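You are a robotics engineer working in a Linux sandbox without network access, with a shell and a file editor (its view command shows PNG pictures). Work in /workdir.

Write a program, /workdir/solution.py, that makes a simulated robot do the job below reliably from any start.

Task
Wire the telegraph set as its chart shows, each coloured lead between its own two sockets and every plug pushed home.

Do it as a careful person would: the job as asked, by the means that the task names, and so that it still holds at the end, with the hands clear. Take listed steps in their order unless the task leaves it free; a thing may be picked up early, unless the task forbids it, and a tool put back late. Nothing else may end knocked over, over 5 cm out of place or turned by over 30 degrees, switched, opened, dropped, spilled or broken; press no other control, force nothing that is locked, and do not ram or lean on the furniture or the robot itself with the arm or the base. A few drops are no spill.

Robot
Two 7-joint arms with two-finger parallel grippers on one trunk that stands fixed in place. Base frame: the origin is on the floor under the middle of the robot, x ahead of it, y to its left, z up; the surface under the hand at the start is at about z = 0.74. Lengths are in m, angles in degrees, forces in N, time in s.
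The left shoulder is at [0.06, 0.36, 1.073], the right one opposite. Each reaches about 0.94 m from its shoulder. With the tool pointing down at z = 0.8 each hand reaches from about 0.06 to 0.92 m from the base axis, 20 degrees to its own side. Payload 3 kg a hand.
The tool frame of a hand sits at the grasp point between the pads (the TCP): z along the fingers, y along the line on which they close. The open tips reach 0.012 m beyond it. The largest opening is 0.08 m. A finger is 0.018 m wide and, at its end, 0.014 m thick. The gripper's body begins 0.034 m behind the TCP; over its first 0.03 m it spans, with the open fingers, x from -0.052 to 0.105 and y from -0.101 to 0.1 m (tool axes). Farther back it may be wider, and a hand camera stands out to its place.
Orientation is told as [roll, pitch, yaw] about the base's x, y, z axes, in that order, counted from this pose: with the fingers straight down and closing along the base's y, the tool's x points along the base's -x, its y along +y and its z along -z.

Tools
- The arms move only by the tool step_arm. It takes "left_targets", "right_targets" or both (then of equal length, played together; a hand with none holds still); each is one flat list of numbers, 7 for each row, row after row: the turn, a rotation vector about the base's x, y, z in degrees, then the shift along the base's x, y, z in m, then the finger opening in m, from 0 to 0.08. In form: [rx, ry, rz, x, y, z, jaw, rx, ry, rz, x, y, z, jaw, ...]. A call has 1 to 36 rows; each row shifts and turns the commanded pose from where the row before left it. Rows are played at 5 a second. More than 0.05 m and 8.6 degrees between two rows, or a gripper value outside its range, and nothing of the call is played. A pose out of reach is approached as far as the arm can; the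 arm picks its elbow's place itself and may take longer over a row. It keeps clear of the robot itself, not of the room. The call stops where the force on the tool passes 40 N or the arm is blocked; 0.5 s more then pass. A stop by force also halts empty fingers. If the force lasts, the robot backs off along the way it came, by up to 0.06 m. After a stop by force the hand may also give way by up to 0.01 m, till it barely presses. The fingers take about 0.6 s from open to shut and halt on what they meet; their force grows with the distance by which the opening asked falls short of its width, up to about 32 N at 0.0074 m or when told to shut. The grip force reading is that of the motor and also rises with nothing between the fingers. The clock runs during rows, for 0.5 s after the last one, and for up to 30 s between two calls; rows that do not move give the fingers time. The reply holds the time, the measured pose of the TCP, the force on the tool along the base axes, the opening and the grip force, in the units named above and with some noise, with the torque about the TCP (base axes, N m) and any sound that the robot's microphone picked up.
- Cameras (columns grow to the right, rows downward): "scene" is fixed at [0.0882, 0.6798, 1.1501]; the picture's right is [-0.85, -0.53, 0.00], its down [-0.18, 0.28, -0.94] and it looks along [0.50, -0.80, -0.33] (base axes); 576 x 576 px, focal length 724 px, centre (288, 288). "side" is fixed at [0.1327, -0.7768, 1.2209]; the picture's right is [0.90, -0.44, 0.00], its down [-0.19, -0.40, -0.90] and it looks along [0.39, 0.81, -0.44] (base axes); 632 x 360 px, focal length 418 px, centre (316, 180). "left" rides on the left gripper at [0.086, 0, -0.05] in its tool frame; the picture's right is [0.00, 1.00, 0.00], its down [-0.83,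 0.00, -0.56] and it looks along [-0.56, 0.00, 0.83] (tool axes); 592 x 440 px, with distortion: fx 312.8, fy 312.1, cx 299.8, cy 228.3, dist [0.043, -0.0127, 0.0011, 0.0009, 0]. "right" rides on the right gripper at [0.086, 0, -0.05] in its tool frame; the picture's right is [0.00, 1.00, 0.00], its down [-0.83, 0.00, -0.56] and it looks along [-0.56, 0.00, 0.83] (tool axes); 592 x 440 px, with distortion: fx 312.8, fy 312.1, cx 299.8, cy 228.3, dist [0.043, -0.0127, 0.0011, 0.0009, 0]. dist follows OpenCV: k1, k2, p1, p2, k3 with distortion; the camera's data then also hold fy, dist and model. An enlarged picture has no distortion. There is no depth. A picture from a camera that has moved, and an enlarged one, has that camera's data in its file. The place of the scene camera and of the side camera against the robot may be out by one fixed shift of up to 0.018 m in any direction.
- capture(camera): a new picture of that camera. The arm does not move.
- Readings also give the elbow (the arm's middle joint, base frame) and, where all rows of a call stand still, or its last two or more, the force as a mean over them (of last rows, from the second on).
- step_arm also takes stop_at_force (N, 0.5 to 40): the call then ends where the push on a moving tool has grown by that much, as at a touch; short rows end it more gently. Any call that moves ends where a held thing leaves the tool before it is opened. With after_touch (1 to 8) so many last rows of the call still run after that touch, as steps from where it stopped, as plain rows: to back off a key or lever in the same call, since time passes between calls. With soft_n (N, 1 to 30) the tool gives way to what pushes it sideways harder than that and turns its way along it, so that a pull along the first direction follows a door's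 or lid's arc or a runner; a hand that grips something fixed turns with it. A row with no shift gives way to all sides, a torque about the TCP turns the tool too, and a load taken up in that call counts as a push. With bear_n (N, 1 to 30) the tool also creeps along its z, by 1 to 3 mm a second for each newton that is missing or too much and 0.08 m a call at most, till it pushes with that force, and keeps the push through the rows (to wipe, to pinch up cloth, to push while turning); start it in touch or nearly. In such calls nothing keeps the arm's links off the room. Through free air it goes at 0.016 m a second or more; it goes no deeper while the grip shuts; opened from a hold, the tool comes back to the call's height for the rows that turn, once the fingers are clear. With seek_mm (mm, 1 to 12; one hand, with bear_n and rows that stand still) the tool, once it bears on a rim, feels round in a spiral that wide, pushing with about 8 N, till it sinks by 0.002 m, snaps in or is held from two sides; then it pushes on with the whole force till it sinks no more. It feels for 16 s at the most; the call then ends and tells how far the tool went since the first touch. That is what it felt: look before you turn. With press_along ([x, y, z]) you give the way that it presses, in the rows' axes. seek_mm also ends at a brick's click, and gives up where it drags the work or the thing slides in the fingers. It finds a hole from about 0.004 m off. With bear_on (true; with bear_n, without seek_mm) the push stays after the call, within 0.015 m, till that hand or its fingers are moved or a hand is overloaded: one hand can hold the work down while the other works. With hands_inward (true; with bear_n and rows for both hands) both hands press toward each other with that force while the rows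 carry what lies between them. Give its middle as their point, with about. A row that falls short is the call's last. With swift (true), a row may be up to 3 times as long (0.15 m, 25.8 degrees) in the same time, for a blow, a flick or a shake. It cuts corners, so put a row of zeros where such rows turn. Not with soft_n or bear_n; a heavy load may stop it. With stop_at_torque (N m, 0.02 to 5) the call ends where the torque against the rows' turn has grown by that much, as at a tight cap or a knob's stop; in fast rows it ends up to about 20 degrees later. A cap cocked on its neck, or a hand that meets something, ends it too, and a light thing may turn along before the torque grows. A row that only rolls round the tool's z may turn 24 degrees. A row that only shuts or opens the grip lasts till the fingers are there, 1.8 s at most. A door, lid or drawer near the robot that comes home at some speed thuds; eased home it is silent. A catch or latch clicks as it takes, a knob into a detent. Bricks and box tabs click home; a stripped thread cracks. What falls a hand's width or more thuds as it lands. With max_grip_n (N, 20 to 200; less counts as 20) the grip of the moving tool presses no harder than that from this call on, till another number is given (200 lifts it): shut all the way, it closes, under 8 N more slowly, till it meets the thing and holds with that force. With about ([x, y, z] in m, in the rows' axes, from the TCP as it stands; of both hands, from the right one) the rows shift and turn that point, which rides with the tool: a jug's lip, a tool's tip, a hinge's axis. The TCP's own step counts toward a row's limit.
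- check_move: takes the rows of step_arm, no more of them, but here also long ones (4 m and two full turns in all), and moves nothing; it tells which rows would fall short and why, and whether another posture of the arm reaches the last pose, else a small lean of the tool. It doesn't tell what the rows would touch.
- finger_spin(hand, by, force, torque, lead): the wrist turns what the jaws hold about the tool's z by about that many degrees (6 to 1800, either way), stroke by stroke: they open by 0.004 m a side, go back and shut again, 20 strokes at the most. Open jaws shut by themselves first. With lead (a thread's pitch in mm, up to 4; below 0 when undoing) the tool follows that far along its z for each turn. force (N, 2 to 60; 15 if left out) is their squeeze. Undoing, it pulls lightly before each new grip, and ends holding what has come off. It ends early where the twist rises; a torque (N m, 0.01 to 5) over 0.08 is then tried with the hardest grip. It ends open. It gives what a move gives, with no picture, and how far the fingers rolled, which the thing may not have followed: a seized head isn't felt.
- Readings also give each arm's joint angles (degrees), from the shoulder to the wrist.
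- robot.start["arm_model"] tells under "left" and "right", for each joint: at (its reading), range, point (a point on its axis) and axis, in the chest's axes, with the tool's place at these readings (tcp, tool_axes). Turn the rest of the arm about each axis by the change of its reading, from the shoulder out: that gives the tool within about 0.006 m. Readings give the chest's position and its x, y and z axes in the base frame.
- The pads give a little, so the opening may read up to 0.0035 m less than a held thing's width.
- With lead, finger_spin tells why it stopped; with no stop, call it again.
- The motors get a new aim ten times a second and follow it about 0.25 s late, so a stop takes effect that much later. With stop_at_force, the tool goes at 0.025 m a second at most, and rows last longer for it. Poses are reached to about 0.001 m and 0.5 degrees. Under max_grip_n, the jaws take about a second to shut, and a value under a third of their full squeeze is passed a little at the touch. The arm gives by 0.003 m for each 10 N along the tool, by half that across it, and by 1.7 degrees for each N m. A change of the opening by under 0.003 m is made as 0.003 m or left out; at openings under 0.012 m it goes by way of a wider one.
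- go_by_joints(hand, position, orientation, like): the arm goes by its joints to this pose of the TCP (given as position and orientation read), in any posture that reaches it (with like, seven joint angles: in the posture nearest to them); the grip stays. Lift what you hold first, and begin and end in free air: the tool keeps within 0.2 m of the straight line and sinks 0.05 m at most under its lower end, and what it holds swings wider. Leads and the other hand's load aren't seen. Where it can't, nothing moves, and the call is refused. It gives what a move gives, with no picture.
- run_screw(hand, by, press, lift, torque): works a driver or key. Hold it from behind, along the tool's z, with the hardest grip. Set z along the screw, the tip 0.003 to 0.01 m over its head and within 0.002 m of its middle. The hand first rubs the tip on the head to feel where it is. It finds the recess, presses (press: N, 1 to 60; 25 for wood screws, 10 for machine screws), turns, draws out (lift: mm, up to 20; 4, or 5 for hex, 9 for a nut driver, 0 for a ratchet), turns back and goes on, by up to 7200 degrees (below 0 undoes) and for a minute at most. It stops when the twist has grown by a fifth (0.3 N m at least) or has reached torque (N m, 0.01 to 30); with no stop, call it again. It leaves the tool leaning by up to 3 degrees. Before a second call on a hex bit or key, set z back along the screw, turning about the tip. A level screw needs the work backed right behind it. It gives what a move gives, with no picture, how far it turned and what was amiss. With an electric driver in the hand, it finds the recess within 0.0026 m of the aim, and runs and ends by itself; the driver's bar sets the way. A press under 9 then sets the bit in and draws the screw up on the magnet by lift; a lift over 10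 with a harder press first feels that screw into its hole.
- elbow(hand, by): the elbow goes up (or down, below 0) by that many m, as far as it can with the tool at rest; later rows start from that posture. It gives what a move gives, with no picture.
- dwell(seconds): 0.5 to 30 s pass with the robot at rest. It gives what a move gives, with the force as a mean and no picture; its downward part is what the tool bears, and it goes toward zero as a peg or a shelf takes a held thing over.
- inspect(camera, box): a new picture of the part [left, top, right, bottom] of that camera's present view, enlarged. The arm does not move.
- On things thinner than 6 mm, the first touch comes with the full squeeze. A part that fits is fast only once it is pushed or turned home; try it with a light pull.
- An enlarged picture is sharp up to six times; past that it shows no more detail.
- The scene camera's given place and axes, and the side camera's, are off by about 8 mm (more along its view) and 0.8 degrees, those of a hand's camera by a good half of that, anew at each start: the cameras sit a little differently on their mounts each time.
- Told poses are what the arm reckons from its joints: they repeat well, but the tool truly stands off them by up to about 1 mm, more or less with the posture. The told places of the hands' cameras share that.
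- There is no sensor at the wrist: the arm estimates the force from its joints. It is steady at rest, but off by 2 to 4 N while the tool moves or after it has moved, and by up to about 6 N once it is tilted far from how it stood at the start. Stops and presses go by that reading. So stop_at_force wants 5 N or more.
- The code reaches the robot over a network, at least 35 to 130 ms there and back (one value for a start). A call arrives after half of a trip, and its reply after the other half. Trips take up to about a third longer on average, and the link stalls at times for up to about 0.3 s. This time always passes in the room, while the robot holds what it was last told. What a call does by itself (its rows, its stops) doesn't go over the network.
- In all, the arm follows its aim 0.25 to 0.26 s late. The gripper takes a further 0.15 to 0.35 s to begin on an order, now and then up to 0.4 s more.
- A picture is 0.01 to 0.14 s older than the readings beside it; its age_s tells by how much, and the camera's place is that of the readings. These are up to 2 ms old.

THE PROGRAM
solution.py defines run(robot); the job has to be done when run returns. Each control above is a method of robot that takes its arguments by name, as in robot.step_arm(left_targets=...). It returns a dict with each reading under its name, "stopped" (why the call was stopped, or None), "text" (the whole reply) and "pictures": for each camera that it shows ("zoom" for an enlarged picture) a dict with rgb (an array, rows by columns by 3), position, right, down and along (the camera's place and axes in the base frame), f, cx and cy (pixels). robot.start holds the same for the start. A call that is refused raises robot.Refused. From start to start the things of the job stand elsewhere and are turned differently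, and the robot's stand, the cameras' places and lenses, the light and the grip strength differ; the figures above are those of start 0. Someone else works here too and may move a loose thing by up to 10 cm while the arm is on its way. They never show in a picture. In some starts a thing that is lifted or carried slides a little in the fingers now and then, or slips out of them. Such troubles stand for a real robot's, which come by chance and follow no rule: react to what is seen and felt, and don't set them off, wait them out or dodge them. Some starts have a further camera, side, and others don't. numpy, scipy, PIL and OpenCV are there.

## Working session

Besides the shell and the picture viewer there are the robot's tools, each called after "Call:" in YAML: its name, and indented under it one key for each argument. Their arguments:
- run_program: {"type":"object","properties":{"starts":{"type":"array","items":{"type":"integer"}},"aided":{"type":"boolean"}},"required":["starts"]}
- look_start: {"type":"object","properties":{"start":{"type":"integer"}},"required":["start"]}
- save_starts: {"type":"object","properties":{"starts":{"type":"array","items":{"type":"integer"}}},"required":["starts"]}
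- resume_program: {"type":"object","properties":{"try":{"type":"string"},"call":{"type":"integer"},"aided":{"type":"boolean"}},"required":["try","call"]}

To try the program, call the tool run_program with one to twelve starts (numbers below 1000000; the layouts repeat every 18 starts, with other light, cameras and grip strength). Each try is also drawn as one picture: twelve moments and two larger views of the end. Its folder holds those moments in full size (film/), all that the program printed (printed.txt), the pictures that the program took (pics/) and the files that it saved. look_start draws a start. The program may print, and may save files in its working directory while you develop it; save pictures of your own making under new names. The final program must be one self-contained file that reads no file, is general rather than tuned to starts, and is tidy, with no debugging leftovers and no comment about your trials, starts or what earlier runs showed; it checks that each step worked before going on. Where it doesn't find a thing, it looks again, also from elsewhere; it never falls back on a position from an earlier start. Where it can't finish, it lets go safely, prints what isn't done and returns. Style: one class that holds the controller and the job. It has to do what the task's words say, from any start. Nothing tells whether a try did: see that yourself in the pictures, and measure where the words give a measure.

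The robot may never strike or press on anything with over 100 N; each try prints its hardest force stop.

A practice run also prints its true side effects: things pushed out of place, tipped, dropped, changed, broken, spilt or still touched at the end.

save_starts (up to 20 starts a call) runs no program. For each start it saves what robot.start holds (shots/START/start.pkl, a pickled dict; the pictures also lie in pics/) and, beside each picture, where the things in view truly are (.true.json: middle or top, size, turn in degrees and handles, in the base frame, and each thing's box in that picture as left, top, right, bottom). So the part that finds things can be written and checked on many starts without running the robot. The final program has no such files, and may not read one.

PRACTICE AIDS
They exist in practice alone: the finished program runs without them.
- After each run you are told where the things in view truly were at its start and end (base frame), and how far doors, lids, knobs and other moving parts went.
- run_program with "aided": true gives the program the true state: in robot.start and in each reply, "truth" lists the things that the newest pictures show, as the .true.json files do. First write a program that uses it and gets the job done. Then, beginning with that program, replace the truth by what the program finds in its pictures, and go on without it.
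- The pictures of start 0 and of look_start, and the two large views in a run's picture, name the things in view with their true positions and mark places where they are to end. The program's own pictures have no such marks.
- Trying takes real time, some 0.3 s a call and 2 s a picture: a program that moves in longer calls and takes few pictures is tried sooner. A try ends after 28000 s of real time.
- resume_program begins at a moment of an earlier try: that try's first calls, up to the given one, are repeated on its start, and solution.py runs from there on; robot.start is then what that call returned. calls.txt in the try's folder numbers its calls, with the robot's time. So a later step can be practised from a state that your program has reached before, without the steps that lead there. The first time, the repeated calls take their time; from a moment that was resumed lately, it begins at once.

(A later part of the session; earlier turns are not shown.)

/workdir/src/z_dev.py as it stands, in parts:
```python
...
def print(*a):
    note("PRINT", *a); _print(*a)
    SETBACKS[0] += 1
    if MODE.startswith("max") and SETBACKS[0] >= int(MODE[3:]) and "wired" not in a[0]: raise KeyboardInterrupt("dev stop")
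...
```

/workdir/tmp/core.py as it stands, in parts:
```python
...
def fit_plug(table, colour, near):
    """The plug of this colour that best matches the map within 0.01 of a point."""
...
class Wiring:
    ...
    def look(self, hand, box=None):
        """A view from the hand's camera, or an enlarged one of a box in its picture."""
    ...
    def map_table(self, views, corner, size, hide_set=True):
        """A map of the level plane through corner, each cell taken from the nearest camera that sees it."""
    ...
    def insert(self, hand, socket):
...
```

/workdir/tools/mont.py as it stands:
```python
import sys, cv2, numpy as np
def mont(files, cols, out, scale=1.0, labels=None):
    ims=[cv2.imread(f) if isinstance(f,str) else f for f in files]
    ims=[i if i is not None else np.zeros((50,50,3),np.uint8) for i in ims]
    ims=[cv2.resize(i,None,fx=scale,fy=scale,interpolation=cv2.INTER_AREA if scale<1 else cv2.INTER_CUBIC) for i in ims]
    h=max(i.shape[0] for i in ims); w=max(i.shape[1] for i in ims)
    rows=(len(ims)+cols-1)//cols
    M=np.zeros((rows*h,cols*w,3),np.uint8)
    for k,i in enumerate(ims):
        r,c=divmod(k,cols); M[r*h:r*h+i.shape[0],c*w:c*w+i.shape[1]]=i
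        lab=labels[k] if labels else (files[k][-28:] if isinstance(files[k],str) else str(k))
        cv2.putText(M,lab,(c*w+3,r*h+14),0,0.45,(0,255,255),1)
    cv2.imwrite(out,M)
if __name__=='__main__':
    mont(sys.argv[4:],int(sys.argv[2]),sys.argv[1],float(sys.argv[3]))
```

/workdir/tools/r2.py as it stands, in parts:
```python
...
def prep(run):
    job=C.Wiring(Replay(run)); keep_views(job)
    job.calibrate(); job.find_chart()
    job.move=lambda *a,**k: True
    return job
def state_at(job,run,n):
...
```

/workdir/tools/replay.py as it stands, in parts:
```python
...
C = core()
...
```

```bash
cd /workdir && cat src/z_dev.py && cat tools/build.py && cat tools/replay.py && cat tools/tr.sh && cat tmp/x2.py && cat tmp/x1.py && ls && ls tools
```

```text
# ================================================================================== development hooks
import pickle, time, traceback, functools, sys
np.set_printoptions(precision=4, suppress=True, linewidth=200)
MODE = "@MODE@"
TRACE = []
def note(*a):
    TRACE.append(" ".join(str(x) for x in a))
class Recorder:
    def __init__(self, robot):
        self._r = robot; self.Refused = robot.Refused; self.start = robot.start; self.log = [("start", {}, self.pack(robot.start))]; self.t = 0
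    @staticmethod
    def pack(reply):
        out = dict(reply)
        if reply.get("pictures"):
            out["pictures"] = {k: {**p, "rgb": cv2.imencode(".png", np.ascontiguousarray(p["rgb"]))[1]} for k, p in reply["pictures"].items()}
        return out
    def __getattr__(self, name):
        def call(**k):
            reply = getattr(self._r, name)(**k)
            self.log.append((name, k, self.pack(reply))); self.t = reply.get("time", self.t)
            if name == "step_arm":
                hs = [h for h in SIDE if h + "_targets" in k]; opt = {a: b for a, b in k.items() if not a.endswith("targets") and a != "press_along"}
                extra = [l for l in reply["text"].split("\n") if not l.startswith(("time", "left_", "right_", "chest", "left joints", "right joints", "truth", "stopped"))]
                note(f"      #{len(self.log)-1} t{self.t}", opt or "", *[f"{h[0]} {reply[h+'_position']} {reply[h+'_orientation']} F{reply[h+'_ft_force']} o{reply[h+'_opening']}" for h in hs], reply["stopped"] or "", *extra)
            elif name == "check_move":
                if "short" in reply["text"]: note("      check:", reply["text"][:130])
            else: note(f"      #{len(self.log)-1} {name} {k}")
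            return reply
        return call
def brief(x):
    if isinstance(x, SimpleNamespace):
        if hasattr(x, "ends"): return f"<{COLOURS[x.colour]} cov{x.covered or ''} {'TRAPPED' if x.trapped else ''} " + " ".join(brief(e) for e in x.ends) + ">"
        if hasattr(x, "plug"): return f"[{x.path[0,:2].round(3)} " + (f"{x.plug.yaw:.0f} m{x.plug.match:.2f}" if x.plug else "noplug") + f" L{len(x.path)*5} " + (f"{x.grip.hand[0]} {x.grip.cost:.2f}" if x.grip else "NOGRIP") + "]"
        return "."
    if isinstance(x, (list, tuple)): return "(" + ", ".join(brief(e) for e in x) + ")"
    if isinstance(x, float): return f"{x:.4g}"
    return str(x)
def traced(f, name):
    @functools.wraps(f)
    def g(*a, **k):
        if name not in QUIET: note(">", name, brief(a[1:] if isinstance(a[0], Wiring) else a))
        t = time.process_time()
        try: r = f(*a, **k)
        except Exception as e:
            note("!", name, repr(e)); raise
        if r is not None: note("<", name, brief(r), f"{time.process_time()-t:.1f}s")
        if name == "calibrate": note("mount", {h: (m * np.repeat([1e3, 57.3], 3)).round(2) for h, m in a[0].mount.items()}, a[0].table_z, a[0].table_chroma)
        if name == "survey": note("edge", a[0].table.edge)
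        return r
    return g
QUIET = {"fit_set", "search_set", "fit_held_plug", "read_chart", "touch_down", "survey", "held_plug", "aim_at", "push_home"}
for n in "calibrate check_set fit_set survey wire pull_free rake drag put_plug_down pick_plug pick_cable insert aim_at push_home touch_down check_plugs push_again lift_by_both_plugs lift_by_one_plug".split():
    setattr(Wiring, n, traced(getattr(Wiring, n), n))
for n in "search_set read_chart fit_held_plug".split(): globals()[n] = traced(globals()[n], n)
_print = print
SETBACKS = [0]
def print(*a):
    note("PRINT", *a); _print(*a)
    SETBACKS[0] += 1
    if MODE.startswith("max") and SETBACKS[0] >= int(MODE[3:]) and "wired" not in a[0]: raise KeyboardInterrupt("dev stop")
STATE = "@STATE@"
SNAPS = {}
def state_of(job):
    s = {k: v for k, v in vars(job).items() if k not in ("robot", "table", "step", "look", "move", "views", "readings")}
    s["pictures"] = {h: {**p, "rgb": np.zeros(p["rgb"].shape, np.uint8)} for h, p in job.pictures.items() if h in SIDE}
    return s
def run(robot):
    rec = Recorder(robot)
    if STATE:
        import base64, zlib
        job = Wiring.__new__(Wiring); vars(job).update(pickle.loads(zlib.decompress(base64.b64decode(STATE)))); job.robot = rec
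        job.readings = robot.start if "left_position" in robot.start else rec.dwell(seconds=0.5)
    else: job = Wiring(rec)
    step = job.step
    def snap_step():
        SNAPS[len(rec.log) - 1] = pickle.dumps(state_of(job)); note("== step at", len(rec.log) - 1)
        return step()
    job.step = snap_step
    try:
        if "experiment" in globals(): experiment(job, rec)
        elif MODE == "look":
            job.calibrate(); job.find_chart(); job.check_set(); job.survey()
        else: job.run()
    except KeyboardInterrupt: pass
    except BaseException:
        note(traceback.format_exc()); _print(traceback.format_exc()[-700:])
    finally:
        open("trace.txt", "w").write("\n".join(TRACE) + "\n"); pickle.dump(rec.log, open("log.pkl", "wb")); pickle.dump(SNAPS, open("snaps.pkl", "wb"))
        _print("steps:", " ".join(l.split()[1] for l in TRACE if l.startswith("> ") and l.split()[1] in ("wire", "rake", "drag", "pull_free", "put_plug_down", "push_again")))
# build.py MODE [run:call [experiment.py]]
import sys, os, pickle, base64, zlib, py_compile
sys.path.insert(0,'/workdir/tools')
mode=sys.argv[1]
src="".join(open(f"/workdir/src/{n}.py").read() for n in ("a_head","b_table","c_class"))
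if mode!="final":
    state=""
    if len(sys.argv)>2 and sys.argv[2]!='-':
        run,n=sys.argv[2].split(':'); n=int(n)
        if os.path.exists(f'/workdir/runs/{run}/snaps.pkl'):
            sn=pickle.load(open(f'/workdir/runs/{run}/snaps.pkl','rb')); s=pickle.loads(sn[max(k for k in sn if k<=n)])
            import r2, types
            j=types.SimpleNamespace(plugged=set(),set_pose=s['set_pose']); r2.state_at(j,run,n); s['set_pose']=j.set_pose; s['plugged']|=j.plugged
        else:
            import r2, numpy as np
            job=r2.prep(run); r2.state_at(job,run,n)
            s={k:v for k,v in vars(job).items() if k not in ("robot","table","look","move","views","readings")}
            s["pictures"]={h:{**p,"rgb":np.zeros(p["rgb"].shape,np.uint8)} for h,p in job.pictures.items() if h in ("left","right")}
        print('state',s['set_pose'],s['plugged'])
        state=base64.b64encode(zlib.compress(pickle.dumps(s))).decode()
    src+=open("/workdir/src/z_dev.py").read().replace("@MODE@",mode).replace("@STATE@",state)
    if len(sys.argv)>3: src+="\n"+open(sys.argv[3]).read()
open("/workdir/solution.py","w").write(src)
py_compile.compile("/workdir/solution.py",doraise=True)
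import sys, pickle, cv2, numpy as np, types, os
np.set_printoptions(precision=4, suppress=True, linewidth=200)
def core():
    m = types.ModuleType("core")
    src = "".join(open(f"/workdir/src/{n}.py").read() for n in ("a_head", "b_table", "c_class"))
    open("/workdir/tmp/core.py", "w").write(src)
    exec(compile(src, "/workdir/tmp/core.py", "exec"), m.__dict__)
    return m
C = core()
def unpack(reply):
    out = dict(reply)
    if reply.get("pictures"):
        out["pictures"] = {k: {**p, "rgb": cv2.imdecode(p["rgb"], 1)} for k, p in reply["pictures"].items()}
    return out
class End(BaseException): pass
class Replay:
    class Refused(Exception): pass
    def __init__(self, run):
        self.log = pickle.load(open(f"/workdir/runs/{run}/log.pkl", "rb")); self.i = 0
        self.start = unpack(self.log[0][2])
    def __getattr__(self, name):
        def call(**k):
            if name == "check_move":
                for n, kk, r in self.log:
                    if n == name and kk.keys() == k.keys() and all(len(kk[a]) == len(k[a]) and np.allclose(kk[a], k[a], atol=1e-3) for a in k): return r
                return {"text": "every row is in reach"}
            while True:
                self.i += 1
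                if self.i >= len(self.log): raise End()
                if self.log[self.i][0] == name: return unpack(self.log[self.i][2])
        return call
BGR = np.array([[40, 40, 255], [0, 220, 255], [40, 200, 40], [255, 90, 30], [70, 70, 70]], np.uint8)
def flip(im): return np.ascontiguousarray(im[::-1, ::-1])
def draw_table(job, leads=(), views=None):
    t = job.table
    im = BGR[t.labels].copy()
    im[(t.labels < 0) & ~t.open] = (20, 20, 20)
    if hasattr(t, "room"):
        im[(t.room == 0) & (t.labels < 0) & t.open] = (160, 0, 160)
        im[(t.set_room == 0) & (t.labels < 0)] = (60, 20, 60)
        im[int((t.edge - t.corner[0]) / C.CELL)] = 255
    def px(p): return tuple(int(v) for v in ((np.asarray(p) - t.corner)[:2] / C.CELL)[::-1])
    for lead in leads:
        for end in lead.ends:
            for p in end.path[::2]: cv2.circle(im, px(p), 1, (255, 255, 255), -1)
            if end.plug:
                cv2.circle(im, px(end.plug.place), 16, (255, 255, 255), 1)
                cv2.line(im, px(end.plug.place), px(end.plug.place + 0.04 * C.heading(end.plug.yaw)), (255, 255, 255), 1)
            if end.grip:
                for p in C.spread(end.grip.pose.place, end.grip.pose.yaw, C.FINGERS): im[px(p)[::-1]] = (255, 255, 0)
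    return flip(im)
def top_rgb(job, view, corner=None, shape=None):
    t = job.table
    corner = t.corner if corner is None else corner; shape = shape or t.labels.shape
    return flip(C.rectify(view, view.rgb, corner, [0, C.CELL, 0], [C.CELL, 0, 0], shape[::-1])[..., ::-1])
def keep_views(job):
    job.views = []
    look = job.look
    def g(*a, **k):
        v = look(*a, **k); job.views.append(v); return v
    job.look = g
#!/bin/bash
# compact trace
cd /workdir; python3 - "$@" <<'PY'
import sys,re
run=sys.argv[1]; last=0; out=[]
for l in open(f'runs/{run}/trace.txt'):
    l=l.rstrip()
    m=re.match(r'      #(\d+)',l)
    if m:
        last=int(m.group(1))
        if 'stopped' in l and "force': 6" not in l: out.append(f'   #{last} STOP '+re.sub(r'; the commanded.*','',l[12:])[:260])
        elif 'seek_mm' in l: out.append(f'   #{last} seek '+re.sub(r'.*\] o','o',l)[:150])
        continue
    if l.startswith(('      check','edge','> check_set','< touch_down','> calibrate','< rake','mount','< search','< read','! ')): continue
    if l.startswith('< fit_set'):
        if len(sys.argv)>2: out.append(f'#{last} '+l[:90])
        continue
    l=re.sub(r'np.int64','',l); l=re.sub(r' +',' ',l)
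    if l.startswith('> ') and '<' in l: l=l[:l.index(' cov')]+' '+(l[l.rindex('>, [')+3:] if '>, [' in l else '')
    out.append(f'#{last} '+l[:520])
print('\n'.join(out))
PY
def show(rec, tag, colour):
    r = rec.capture(camera="scene")
    _print(tag, [(t["name"][:8], t.get("centre") or t.get("middle"), t.get("yaw", t.get("turn"))) for t in r.get("truth", []) if t["name"].startswith(colour + " plug")], job_f(rec))
def job_f(rec):
    r = [x for x in rec.log if x[0] == "step_arm"][-1][2]
    return r["left_ft_force"], r["left_opening"]
def experiment(job, rec):
    leads = job.survey()
    lead = leads[0]; hand = "left"
    job.pick_plug(0, lead.ends[0].grip)
    p = job.pose(hand); z = job.table_z
    P = lambda x, y, h, yaw=90.0, tilt=12.0: Pose(np.array([x, y, z + h]), yaw, tilt)
    job.move({"right": [P(0.36, -0.6, 0.28, 0.0, 0.0)]})
    F = np.array([0.40, 0.27, z]); way = -92.0
    Q = lambda d, h, yaw=way: Pose(F + d * heading(yaw) + h * UP, yaw, 12.0)
    for tag, path in (("up", [job.at_height(p, 0.15), Q(0.055, 0.52, 90.0)]), ("wait", [Q(0.055, 0.521, 90.0)]), ("wait", [Q(0.055, 0.52, 90.0)]),
                      ("turn", [Q(0.055, 0.52, y) for y in (45.0, 0.0, -45.0, way)]), ("wait", [Q(0.055, 0.521)]), ("wait", [Q(0.055, 0.52)]),
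                      ("low", [Q(0.055, 0.465)]), ("arc0", [Q(0.12, 0.445)]), ("arc1", [Q(0.22, 0.395)]),
                      ("arc2", [Q(0.34, 0.295)]), ("arc3", [Q(0.43, 0.15)]), ("drag", [Q(0.47, 0.04)])):
        ok = job.move({hand: path}, step=0.02, guard=12 if tag.startswith(("up", "low")) else None)
        show(rec, tag + str(ok), "red")
    job.lay_down(hand, job.pose(hand))
    _print(brief(job.survey()))
def experiment(job, rec):
    hand = min(SIDE, key=lambda h: job.pose(h).place[2])
    job.opening = dict.fromkeys(SIDE, 0.0)
    inward = heading(job.set_pose[3])
    p0 = job.pose(hand).place; f0 = np.array(rec.dwell(seconds=0.5)[hand + "_ft_force"])
    for k in range(20):
        d = 0.002 if k < 6 else 0.001
        r = rec.step_arm(**{hand + "_targets": [0, 0, 0, *(d * inward), 0] + [0] * 14})
        F = np.array(r[hand + "_ft_force"]) - f0
        _print(k, round(1000 * (np.array(r[hand + "_position"]) - p0) @ inward, 1), F.round(1), r[hand + "_orientation"], r[hand + "_opening"], "snap" in r["text"], r["stopped"] or "")
    for k in range(6):
        r = rec.step_arm(**{hand + "_targets": [0, 0, 0, *(-0.002 * inward), 0] + [0] * 14})
        F = np.array(r[hand + "_ft_force"]) - f0
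        _print(k, round(1000 * (np.array(r[hand + "_position"]) - p0) @ inward, 1), F.round(1), "snap" in r["text"], r["stopped"] or "")
__pycache__
pics
runs
shots
solution.py
src
start0
tmp
tools
allv.py
ba0.py
base.py
build.py
cam.py
colstat.py
e1.py
e2.py
e3.py
e4.py
e5.py
e6.py
e7.py
e8.py
ed.py
logm.py
mont.py
pic.py
r1.py
r2.py
replay.py
seg0.py
t_hand.py
t_set.py
tops.py
tr.sh
```

```bash
cd /workdir && cat tools/r2.py && cat tools/pic.py && cat tools/ed.py && ls runs && grep -n -B6 -A3 "#216 \|#229 " runs/014_start5/trace.txt | cut -c1-260
```

```text
# rectified views of the surveys of a run, by the call number of the survey's end: r2.py run:n:n
import sys,re; sys.path.insert(0,'/workdir/tools')
from replay import *
def prep(run):
    job=C.Wiring(Replay(run)); keep_views(job)
    job.calibrate(); job.find_chart()
    job.move=lambda *a,**k: True
    return job
def state_at(job,run,n):
    last=0; job.plugged=set(); inset=False
    for l in open(f'/workdir/runs/{run}/trace.txt'):
        m=re.match(r'      #(\d+)',l)
        if m: last=int(m.group(1))
        if last>n: break
        if l.startswith('> insert'): s=int(l.split(',')[1].strip(' )\n')); inset=False
        if l.startswith('< push_home True'): job.plugged.add(s)
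        if l.startswith('> check_set'): inset=True
        if l.startswith('< fit_set') and inset: job.set_pose=np.array(l[l.index('[')+1:l.index(']')].split(),float)
def redo(job,run,n):
    state_at(job,run,n)
    log=job.robot.log; i=n
    while not (log[i][0]=='capture' and log[i][1]['camera']=='left'): i-=1
    job.robot.i=i-1
    leads=job.survey()
    a,b=[top_rgb(job,v) for v in job.views[-2:]]
    m=int(620-job.set_pose[1]/2*1000)
    rgb=a.copy(); rgb[:,m:]=b[:,m:]
    return leads,rgb,draw_table(job,leads)
if __name__=='__main__':
    rows=[]; both='-l' in sys.argv
    for a in sys.argv[1:]:
        if a=='-l': continue
        run,*ks=a.split(':')
        job=prep(run)
        for k in map(int,ks):
            leads,rgb,lab=redo(job,run,k)
            rgb=rgb[110:530,90:-90].copy(); cv2.putText(rgb,f'{run} #{k}',(5,410),0,0.7,(255,255,255),2)
            rows+= [rgb,lab[110:530,90:-90]] if both else [rgb]
    if len(rows)%2: rows.append(0*rows[0])
    cv2.imwrite('/workdir/tmp/o.png',cv2.resize(np.vstack([np.hstack(rows[i:i+2]) for i in range(0,len(rows),2)]),None,fx=0.72,fy=0.72,interpolation=cv2.INTER_AREA))
# montage of logged pictures by call number: pic.py cols scale run:idx ...
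import sys; sys.path.insert(0,'/workdir/tools')
import pickle, cv2
from mont import mont
ims=[];labs=[]
for a in sys.argv[3:]:
    run,*ks=a.split(':'); log=pickle.load(open(f'/workdir/runs/{run}/log.pkl','rb'))
    for k in ks:
        p=list(log[int(k)][2]['pictures'].values())[0]
        ims.append(cv2.imdecode(p['rgb'],1)[...,::-1].copy()); labs.append(f'{run} #{k}')
mont(ims,int(sys.argv[1]),'/workdir/tmp/m.png',float(sys.argv[2]),labs)
import re
class F:
    def __init__(s,n): s.p=f'/workdir/src/{n}.py'; s.s=open(s.p).read()
    def rep(s,a,b):
        assert s.s.count(a)==1,(s.s.count(a),a); s.s=s.s.replace(a,b); return s
    def fun(s,name,new):
        m=re.search(r'^( *)(@staticmethod\n *)?def '+name+r'\(.*?(?=^\n*(?:\1| {0,4})(?:def |class |@|# ----)|\Z)',s.s,re.S|re.M) 
        ind=m.group(1)
        m=re.search(r'^'+ind+r'(@staticmethod\n *)?def '+name+r'\(.*?\n(?=\n+ {0,'+str(len(ind))+r'}\S|\Z)',s.s,re.S|re.M)
        s.s=s.s[:m.start()]+new.lstrip('\n')+s.s[m.end():]; return s
    def save(s): open(s.p,'w').write(s.s)
002_start0
003_start0
004_start0
005_start0
006_start0
007_start1
007_start10
007_start11
007_start12
007_start2
007_start3
007_start4
007_start5
007_start6
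007_start7
007_start8
007_start9
008_start0
008_start13
008_start14
008_start15
008_start16
008_start17
009_start10
009_start7
010_start10
010_start28
011_start1
011_start10
012_start0
012_start10
013_start1
013_start3
013_start5
013_start6
014_start1
014_start3
014_start5
014_start6
015_start6
016_start3
017_start3
018_start3
248-      #211 t298.1  l [0.4197, 0.399, 0.9984] [0.3, -0.1, -0.2] F[1.1, -0.3, -1.2] o0.0255 r [0.4199, -0.4001, 0.9979] [-0.1, 0.2, 0.2] F[1.0, 1.0, -0.8] o0.0255 
249-< survey (<yellow cov  [[ 0.477 -0.06 ] 103 m0.95 L485 l 0.16] [[ 0.427 -0.508] -121 m0.91 L485 r -0.10]>, <blue cov  [[0.517 0.192] 86 m0.78 L485 NOGRIP] [[ 0.425 -0.25 ] -73 m0.98 L485 r -0.05]>) 1.2s
250-edge 0.37429116928518097
251-> wire (<yellow cov  [[ 0.477 -0.06 ] 103 m0.95 L485 l 0.16] [[ 0.427 -0.508] -121 m0.91 L485 r -0.10]>)
252-> pick_plug (1, (0.1629, left, ([ 0.4783 -0.0643  0.7454], 93.98, 12)))
253-      #215 t303.0  l [0.4792, -0.061, 0.9168] [-0.1, -11.9, 93.8] F[-0.3, 0.8, -0.7] o0.0255 
254:      #216 inspect {'camera': 'left', 'box': [183, 19, 408, 187]}
255-! pick_plug RuntimeError('the yellow plug does not lie as it seemed to')
256-! wire RuntimeError('the yellow plug does not lie as it seemed to')
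257-PRINT setback: the yellow plug does not lie as it seemed to
--
267-      #224 t314.3  l [0.4219, 0.3985, 0.9982] [0.3, -0.1, -0.2] F[0.4, 0.7, -0.8] o0.026 r [0.421, -0.4002, 0.998] [0.2, 0.1, 0.0] F[-0.8, 0.4, -1.2] o0.0262 
268-< survey (<yellow cov  [[ 0.477 -0.06 ] 103 m0.95 L485 l 1.16] [[ 0.427 -0.507] -121 m0.89 L485 r -0.10]>, <blue cov  [[0.519 0.192] 84 m0.78 L485 NOGRIP] [[ 0.425 -0.25 ] -73 m0.98 L485 r -0.05]>) 1.2s
269-edge 0.3753748856337786
270-> wire (<yellow cov  [[ 0.477 -0.06 ] 103 m0.95 L485 l 1.16] [[ 0.427 -0.507] -121 m0.89 L485 r -0.10]>)
271-> pick_plug (1, (1.163, left, ([ 0.4786 -0.0643  0.7454], 94.01, 12)))
272-      #228 t319.1  l [0.4786, -0.0625, 0.9194] [-0.1, -12.0, 94.0] F[0.3, -0.3, -1.1] o0.026 
273:      #229 inspect {'camera': 'left', 'box': [183, 20, 405, 186]}
274-! pick_plug RuntimeError('the yellow plug does not lie as it seemed to')
275-! wire RuntimeError('the yellow plug does not lie as it seemed to')
276-PRINT setback: the yellow plug does not lie as it seemed to
```

```bash
cd /workdir && cat > tmp/d1.py <<'E'
import sys; sys.path.insert(0,'/workdir/tools')
from r2 import *
ims=[]
for run,n,hand,col,place in (('014_start5',216,'left',1,[0.4783,-0.0643,0.7454]),('014_start3',455,None,None,None),('014_start6',168,None,None,None)):
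    job=prep(run); state_at(job,run,n)
    if hand is None:
        last=None
        for l in open(f'/workdir/runs/{run}/trace.txt'):
            if l.startswith('> pick_plug'): last=l
            if l.startswith(f'      #{n} '): break
        print(last)
        col=int(last.split('(')[1].split(',')[0]); hand='left' if 'left' in last else 'right'; place=np.array(last[last.index('[')+1:last.index(']')].split(),float)
    job.robot.i=n-1
    v=job.look(hand,[0,0,1,1])
    place=np.array(place)
    for hs in (True,False):
        close=job.map_table([v],place-[0.07,0.07,0],(0.14,0.14),hs)
        p=C.fit_plug(close,col,place)
        print(run,hs,close.open.mean(),p)
E
python3 tmp/d1.py
```

```text
014_start5 True 0.0 Plug(place=array([ 0.4683, -0.0743,  0.7454]), yaw=np.float64(0.0), match=np.float64(0.0))
014_start5 False 0.8274489795918367 Plug(place=array([ 0.4773, -0.0589,  0.7454]), yaw=np.float64(103.09936684937338), match=np.float64(0.9568547010421753))
> pick_plug (1, (0.006038, left, ([ 0.385  -0.0302  0.7459], 82.78, 12)))

014_start3 True 0.0 Plug(place=array([ 0.375 , -0.0402,  0.7459]), yaw=np.float64(0.0), match=np.float64(0.0))
014_start3 False 0.8181632653061225 Plug(place=array([ 0.3849, -0.0252,  0.7459]), yaw=np.float64(81.59064609113034), match=np.float64(0.952764630317688))
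> pick_plug (3, (-0.02002, right, ([ 0.4324 -0.1001  0.7457], -62.72, 12)))

014_start6 True 0.0 Plug(place=array([ 0.4224, -0.1101,  0.7457]), yaw=np.float64(0.0), match=np.float64(0.0))
014_start6 False 0.7865816326530612 Plug(place=array([ 0.436 , -0.1072,  0.7457]), yaw=np.float64(-69.42725498961192), match=np.float64(0.933784544467926))
```

```bash
cd /workdir && cat runs/017_start3/printed.txt | head -40; echo; cat runs/016_start3/printed.txt | head -30; cat runs/018_start3/printed.txt | cut -c1-260 | head -20; grep -h -o "stopped[^;]*; the commanded[^']*" runs/014_start*/trace.txt | sed 's/[0-9.]\+/N/g' | cut -c1-330 | sort | uniq -c | sort -rn | head -5
```

```text
upTrue [('red plug', [0.42, 0.365, 1.182], 0.0), ('red plug', [0.442, 0.214, 0.764], -177.0)] ([1.7, -1.1, -1.2], 0.0125)
topTrue [('red plug', [0.42, 0.335, 1.25], 0.0), ('red plug', [0.422, 0.21, 0.823], -179.0)] ([1.7, 0.3, -0.7], 0.0125)
Traceback (most recent call last):
  File "solution.py", line 1234, in run
    if "experiment" in globals(): experiment(job, rec)
                                  ~~~~~~~~~~^^^^^^^^^^
  File "solution.py", line 1260, in experiment
    ok = job.move({hand: path}, step=0.025, guard=12 if tag.startswith("up") else None)
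  File "solution.py", line 453, in move
    raise RuntimeError(f"the {hand} arm fell short")
RuntimeError: the left arm fell short

steps: 

upTrue [('red plug', [0.44, 0.365, 1.032], 0.0), ('red plug', [0.442, 0.009, 0.749], -179.0)] ([1.0, 0.0, -2.5], 0.0125)
up2True [('red plug', [0.42, 0.366, 1.151], 0.0), ('red plug', [0.432, 0.154, 0.759], -177.0)] ([1.8, -0.6, -0.9], 0.0125)
topTrue [('red plug', [0.42, 0.365, 1.271], 0.0), ('red plug', [0.397, 0.267, 0.839], 178.0)] ([2.4, -0.7, -0.6], 0.0125)
Traceback (most recent call last):
  File "solution.py", line 1234, in run
    if "experiment" in globals(): experiment(job, rec)
                                  ~~~~~~~~~~^^^^^^^^^^
  File "solution.py", line 1260, in experiment
    ok = job.move({hand: path}, step=0.025, guard=12 if tag.startswith("up") else None)
  File "solution.py", line 453, in move
    raise RuntimeError(f"the {hand} arm fell short")
RuntimeError: the left arm fell short

steps: 
upTrue [('red plug', [0.4, 0.33, 1.251], 0.0), ('red plug', [0.408, 0.269, 0.816], -179.0)] ([1.1, 0.3, -1.0], 0.0125)
waitTrue [('red plug', [0.4, 0.329, 1.253], 0.0), ('red plug', [0.369, 0.252, 0.819], 179.0)] ([1.0, 0.3, -0.2], 0.0125)
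waitTrue [('red plug', [0.4, 0.33, 1.251], 0.0), ('red plug', [0.394, 0.253, 0.817], -179.0)] ([0.4, 0.5, 0.9], 0.0125)
turnTrue [('red plug', [0.398, 0.211, 1.251], 179.0), ('red plug', [0.427, 0.285, 0.816], 0.0)] ([2.5, -0.1, -0.8], 0.0125)
waitTrue [('red plug', [0.398, 0.211, 1.253], 178.0), ('red plug', [0.39, 0.279, 0.816], 2.0)] ([1.1, -0.6, 0.2], 0.0125)
waitTrue [('red plug', [0.398, 0.21, 1.251], 178.0), ('red plug', [0.381, 0.274, 0.815], 2.0)] ([1.3, -0.5, 0.4], 0.0125)
lowTrue [('red plug', [0.398, 0.211, 1.197], 179.0), ('red plug', [0.4, 0.28, 0.765], 2.0)] ([3.0, -3.0, 1.2], 0.0125)
arc0True [('red plug', [0.396, 0.146, 1.176], 178.0), ('red plug', [0.406, 0.282, 0.764], 2.0)] ([0.2, 1.0, -0.5], 0.0125)
arc1True [('red plug', [0.392, 0.046, 1.126], 178.0), ('red plug', [0.401, 0.253, 0.751], 9.0)] ([1.4, 0.2, 0.7], 0.0125)
arc2True [('red plug', [0.389, -0.075, 1.025], 178.0), ('red plug', [0.402, 0.25, 0.747], 5.0)] ([0.8, 2.1, 1.3], 0.0125)
arc3True [('red plug', [0.385, -0.163, 0.881], 179.0), ('red plug', [0.404, 0.251, 0.747], 3.0)] ([0.4, -0.2, 1.3], 0.0125)
dragTrue [('red plug', [0.384, -0.204, 0.771], 178.0), ('red plug', [0.405, 0.268, 0.747], -5.0)] ([3.1, 0.8, 0.5], 0.0125)
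(<red cov  [[0.402 0.268] 87 m0.98 L480 l -0.05] [[ 0.379 -0.201] -91 m0.96 L480 r 1.04]>, <yellow cov{np.int64(0)}  [[0.406 0.114] 87 m0.94 L485 l 1.13] [[ 0.383 -0.359] -94 m0.92 L485 r -0.07]>, <green cov{np.int64(0)}  [[0.456 0.298] 79 m0.98 L485 l -0.06] 
steps: 
     56 stopped in row N (left hand): the force on the tool changed by as much as was asked; the commanded pose now lies on the row
     54 stopped in row N (right hand): the force on the tool changed by as much as was asked; the commanded pose now lies on the row
     10 stopped in row N (left hand): it sank and bears again, or is held from two sides; the commanded pose is now the measured one the left tool went since the first touch: [N, -N, N] heard: snap
      9 stopped in row N (right hand): it sank and bears again, or is held from two sides; the commanded pose is now the measured one the right tool went since the first touch: [N, -N, N] heard: snap
      1 stopped in row N (right hand): the held thing left the tool; the commanded pose is now the measured one
```

```bash
cd /workdir && cat runs/015_start6/printed.txt | head -30; grep -h -B12 -A6 "held thing left" runs/014_start*/trace.txt | cut -c1-300; grep -h -m2 "commanded pose now lies" runs/014_start1/trace.txt | cut -c1-420
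```

```text
0 2.1 [-0.4 -0.3  0.7] [0.1, -11.4, -2.2] 0.0125 False 
1 4.2 [ 0.  -1.2  1.1] [0.1, -11.4, -2.2] 0.0125 False 
2 6.0 [-0.5 -0.7  0.5] [0.1, -11.4, -2.2] 0.0125 False 
3 7.6 [-4.  -0.4  1.2] [0.1, -11.4, -2.3] 0.0125 False 
4 8.6 [-4.  -1.1  0.6] [0.1, -11.3, -2.3] 0.0125 False 
5 10.6 [-2.7 -0.9  2.3] [0.1, -11.3, -2.3] 0.0125 False 
6 11.6 [-4.8 -0.3  2. ] [0.1, -11.3, -2.3] 0.0125 False 
7 12.1 [-5.2 -0.2  2.4] [0.1, -11.3, -2.3] 0.0125 False 
8 12.5 [-6.1 -0.2  2.5] [0.1, -11.2, -2.3] 0.0125 False 
9 13.0 [-8.7 -0.3  2.9] [0.1, -11.2, -2.3] 0.0125 False 
10 13.5 [-10.9  -0.4   2.7] [0.1, -11.2, -2.3] 0.0125 False 
11 15.4 [-7.8 -0.5  2.5] [0.1, -11.2, -2.3] 0.0125 False 
12 15.9 [-8.2 -0.9  2.7] [0.1, -11.2, -2.3] 0.0125 False 
13 17.3 [-9.6 -1.4  1.7] [0.1, -11.2, -2.3] 0.0125 True 
14 18.0 [-10.2  -0.6   2. ] [0.1, -11.1, -2.4] 0.0125 False 
15 18.0 [-13.2  -1.1   2.9] [0.1, -11.0, -2.4] 0.0125 False 
16 18.0 [-17.2  -0.5   3.9] [0.1, -10.9, -2.4] 0.0125 False 
17 18.0 [-17.2  -0.3   3.8] [0.1, -10.9, -2.4] 0.0125 False 
18 18.1 [-20.9   0.5   5.1] [0.2, -10.8, -2.5] 0.0125 False 
19 18.1 [-23.3  -0.4   6.2] [0.2, -10.7, -2.6] 0.0125 False 
0 18.2 [-19.4  -1.3   4.6] False 
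1 18.1 [-12.9  -2.3   2.9] False 
2 18.1 [-6.6 -2.3  0.9] False 
3 18.0 [ 0.3 -3.  -0.8] False 
4 17.9 [ 4.3 -3.9 -1.9] False 
5 17.2 [ 7.5 -3.9 -2.7] False 
steps: 
      #235 t323.8  l [0.4201, 0.399, 0.999] [0.0, -0.4, -0.3] F[0.2, 2.2, 1.2] o0.0265 r [0.5302, 0.0396, 0.8414] [0.3, -11.9, -2.5] F[-2.7, -0.2, -0.8] o0.0125 
      #236 capture {'camera': 'right'}
< fit_set ([ 0.6092  0.1015  0.7721 -3.713  -0.1519], ((3, 4, 5, 6, 7))) 0.0s
< aim_at [0.6068 0.0656 0.7721] 0.1s
      #237 inspect {'camera': 'right', 'box': [200, 282, 380, 416]}
< fit_held_plug ([ 0.0164 -0.     -0.0165], -11.68, 1.13) 0.5s
      #238 t326.1  r [0.5528, 0.0682, 0.785] [-0.4, -11.9, -2.4] F[0.4, 0.0, 0.2] o0.0125 
      #239 t327.4 {'stop_at_force': 10} r [0.5698, 0.0672, 0.7854] [0.0, -11.6, -2.5] F[-1.5, -1.2, 0.1] o0.0125 
      #240 t339.0 {'bear_n': 22, 'seek_mm': 5} r [0.5858, 0.0663, 0.7854] [-1.4, -8.5, -1.2] F[-3.1, -0.4, -0.4] o0.0125 stopped in row 2 (right hand): it sank and bears again, or is held from two sides; the commanded pose is now the measured one the right tool went since the first touch: [0.0062, -
      #241 t356.0 {'bear_n': 30, 'seek_mm': 1} r [0.5865, 0.0662, 0.7855] [-0.8, -8.1, -1.4] F[-7.6, -2.0, -4.2] o0.0125  the right tool went since the first touch: [0.0006, 0.0, 0.0001]
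< push_home False 0.1s
      #242 t357.6  r [0.5576, 0.0656, 0.7877] [-0.4, -9.5, -1.8] F[20.2, 0.4, -8.2] o0.0121 
      #243 t358.6  r [0.5422, 0.0681, 0.8382] [-0.5, -8.6, -1.3] F[0.1, -0.2, -0.5] o0.0 stopped in row 3 (right hand): the held thing left the tool; the commanded pose is now the measured one
! insert RuntimeError('the arm was stopped on its way')
PRINT green lead: the arm was stopped on its way
      #244 t359.8  r [0.5337, 0.0681, 0.9179] [0.1, -8.7, -1.3] F[0.2, -0.9, -1.9] o0.0 
      #245 t360.9  r [0.5349, 0.0683, 0.7991] [0.0, -8.7, -1.4] F[-1.1, -1.4, -1.1] o0.0 
      #246 t362.6 {'stop_at_force': 8} r [0.5342, 0.0679, 0.7857] [0.0, -8.7, -1.3] F[-1.9, -0.9, 0.4] o0.0 stopped in row 5 (right hand): the force on the tool changed by as much as was asked; the commanded pose now lies on the row's line, as far along as the tool got
      #247 t363.4  r [0.5341, 0.0682, 0.7866] [0.0, -8.6, -1.3] F[-1.7, -0.5, -0.4] o0.0 
      #39 t38.7 {'stop_at_force': 6} r [0.5633, -0.0987, 0.7532] [-0.2, -15.0, -3.3] F[-1.1, -0.2, 0.5] o0.0 stopped in row 10 (right hand): the force on the tool changed by as much as was asked; the commanded pose now lies on the row's line, as far along as the tool got
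      #62 t65.2 {'stop_at_force': 6} l [0.4305, 0.1498, 0.754] [0.2, -11.8, 91.7] F[-0.7, -1.8, -1.6] o0.0262 stopped in row 9 (left hand): the force on the tool changed by as much as was asked; the commanded pose now lies on the row's line, as far along as the tool got
```

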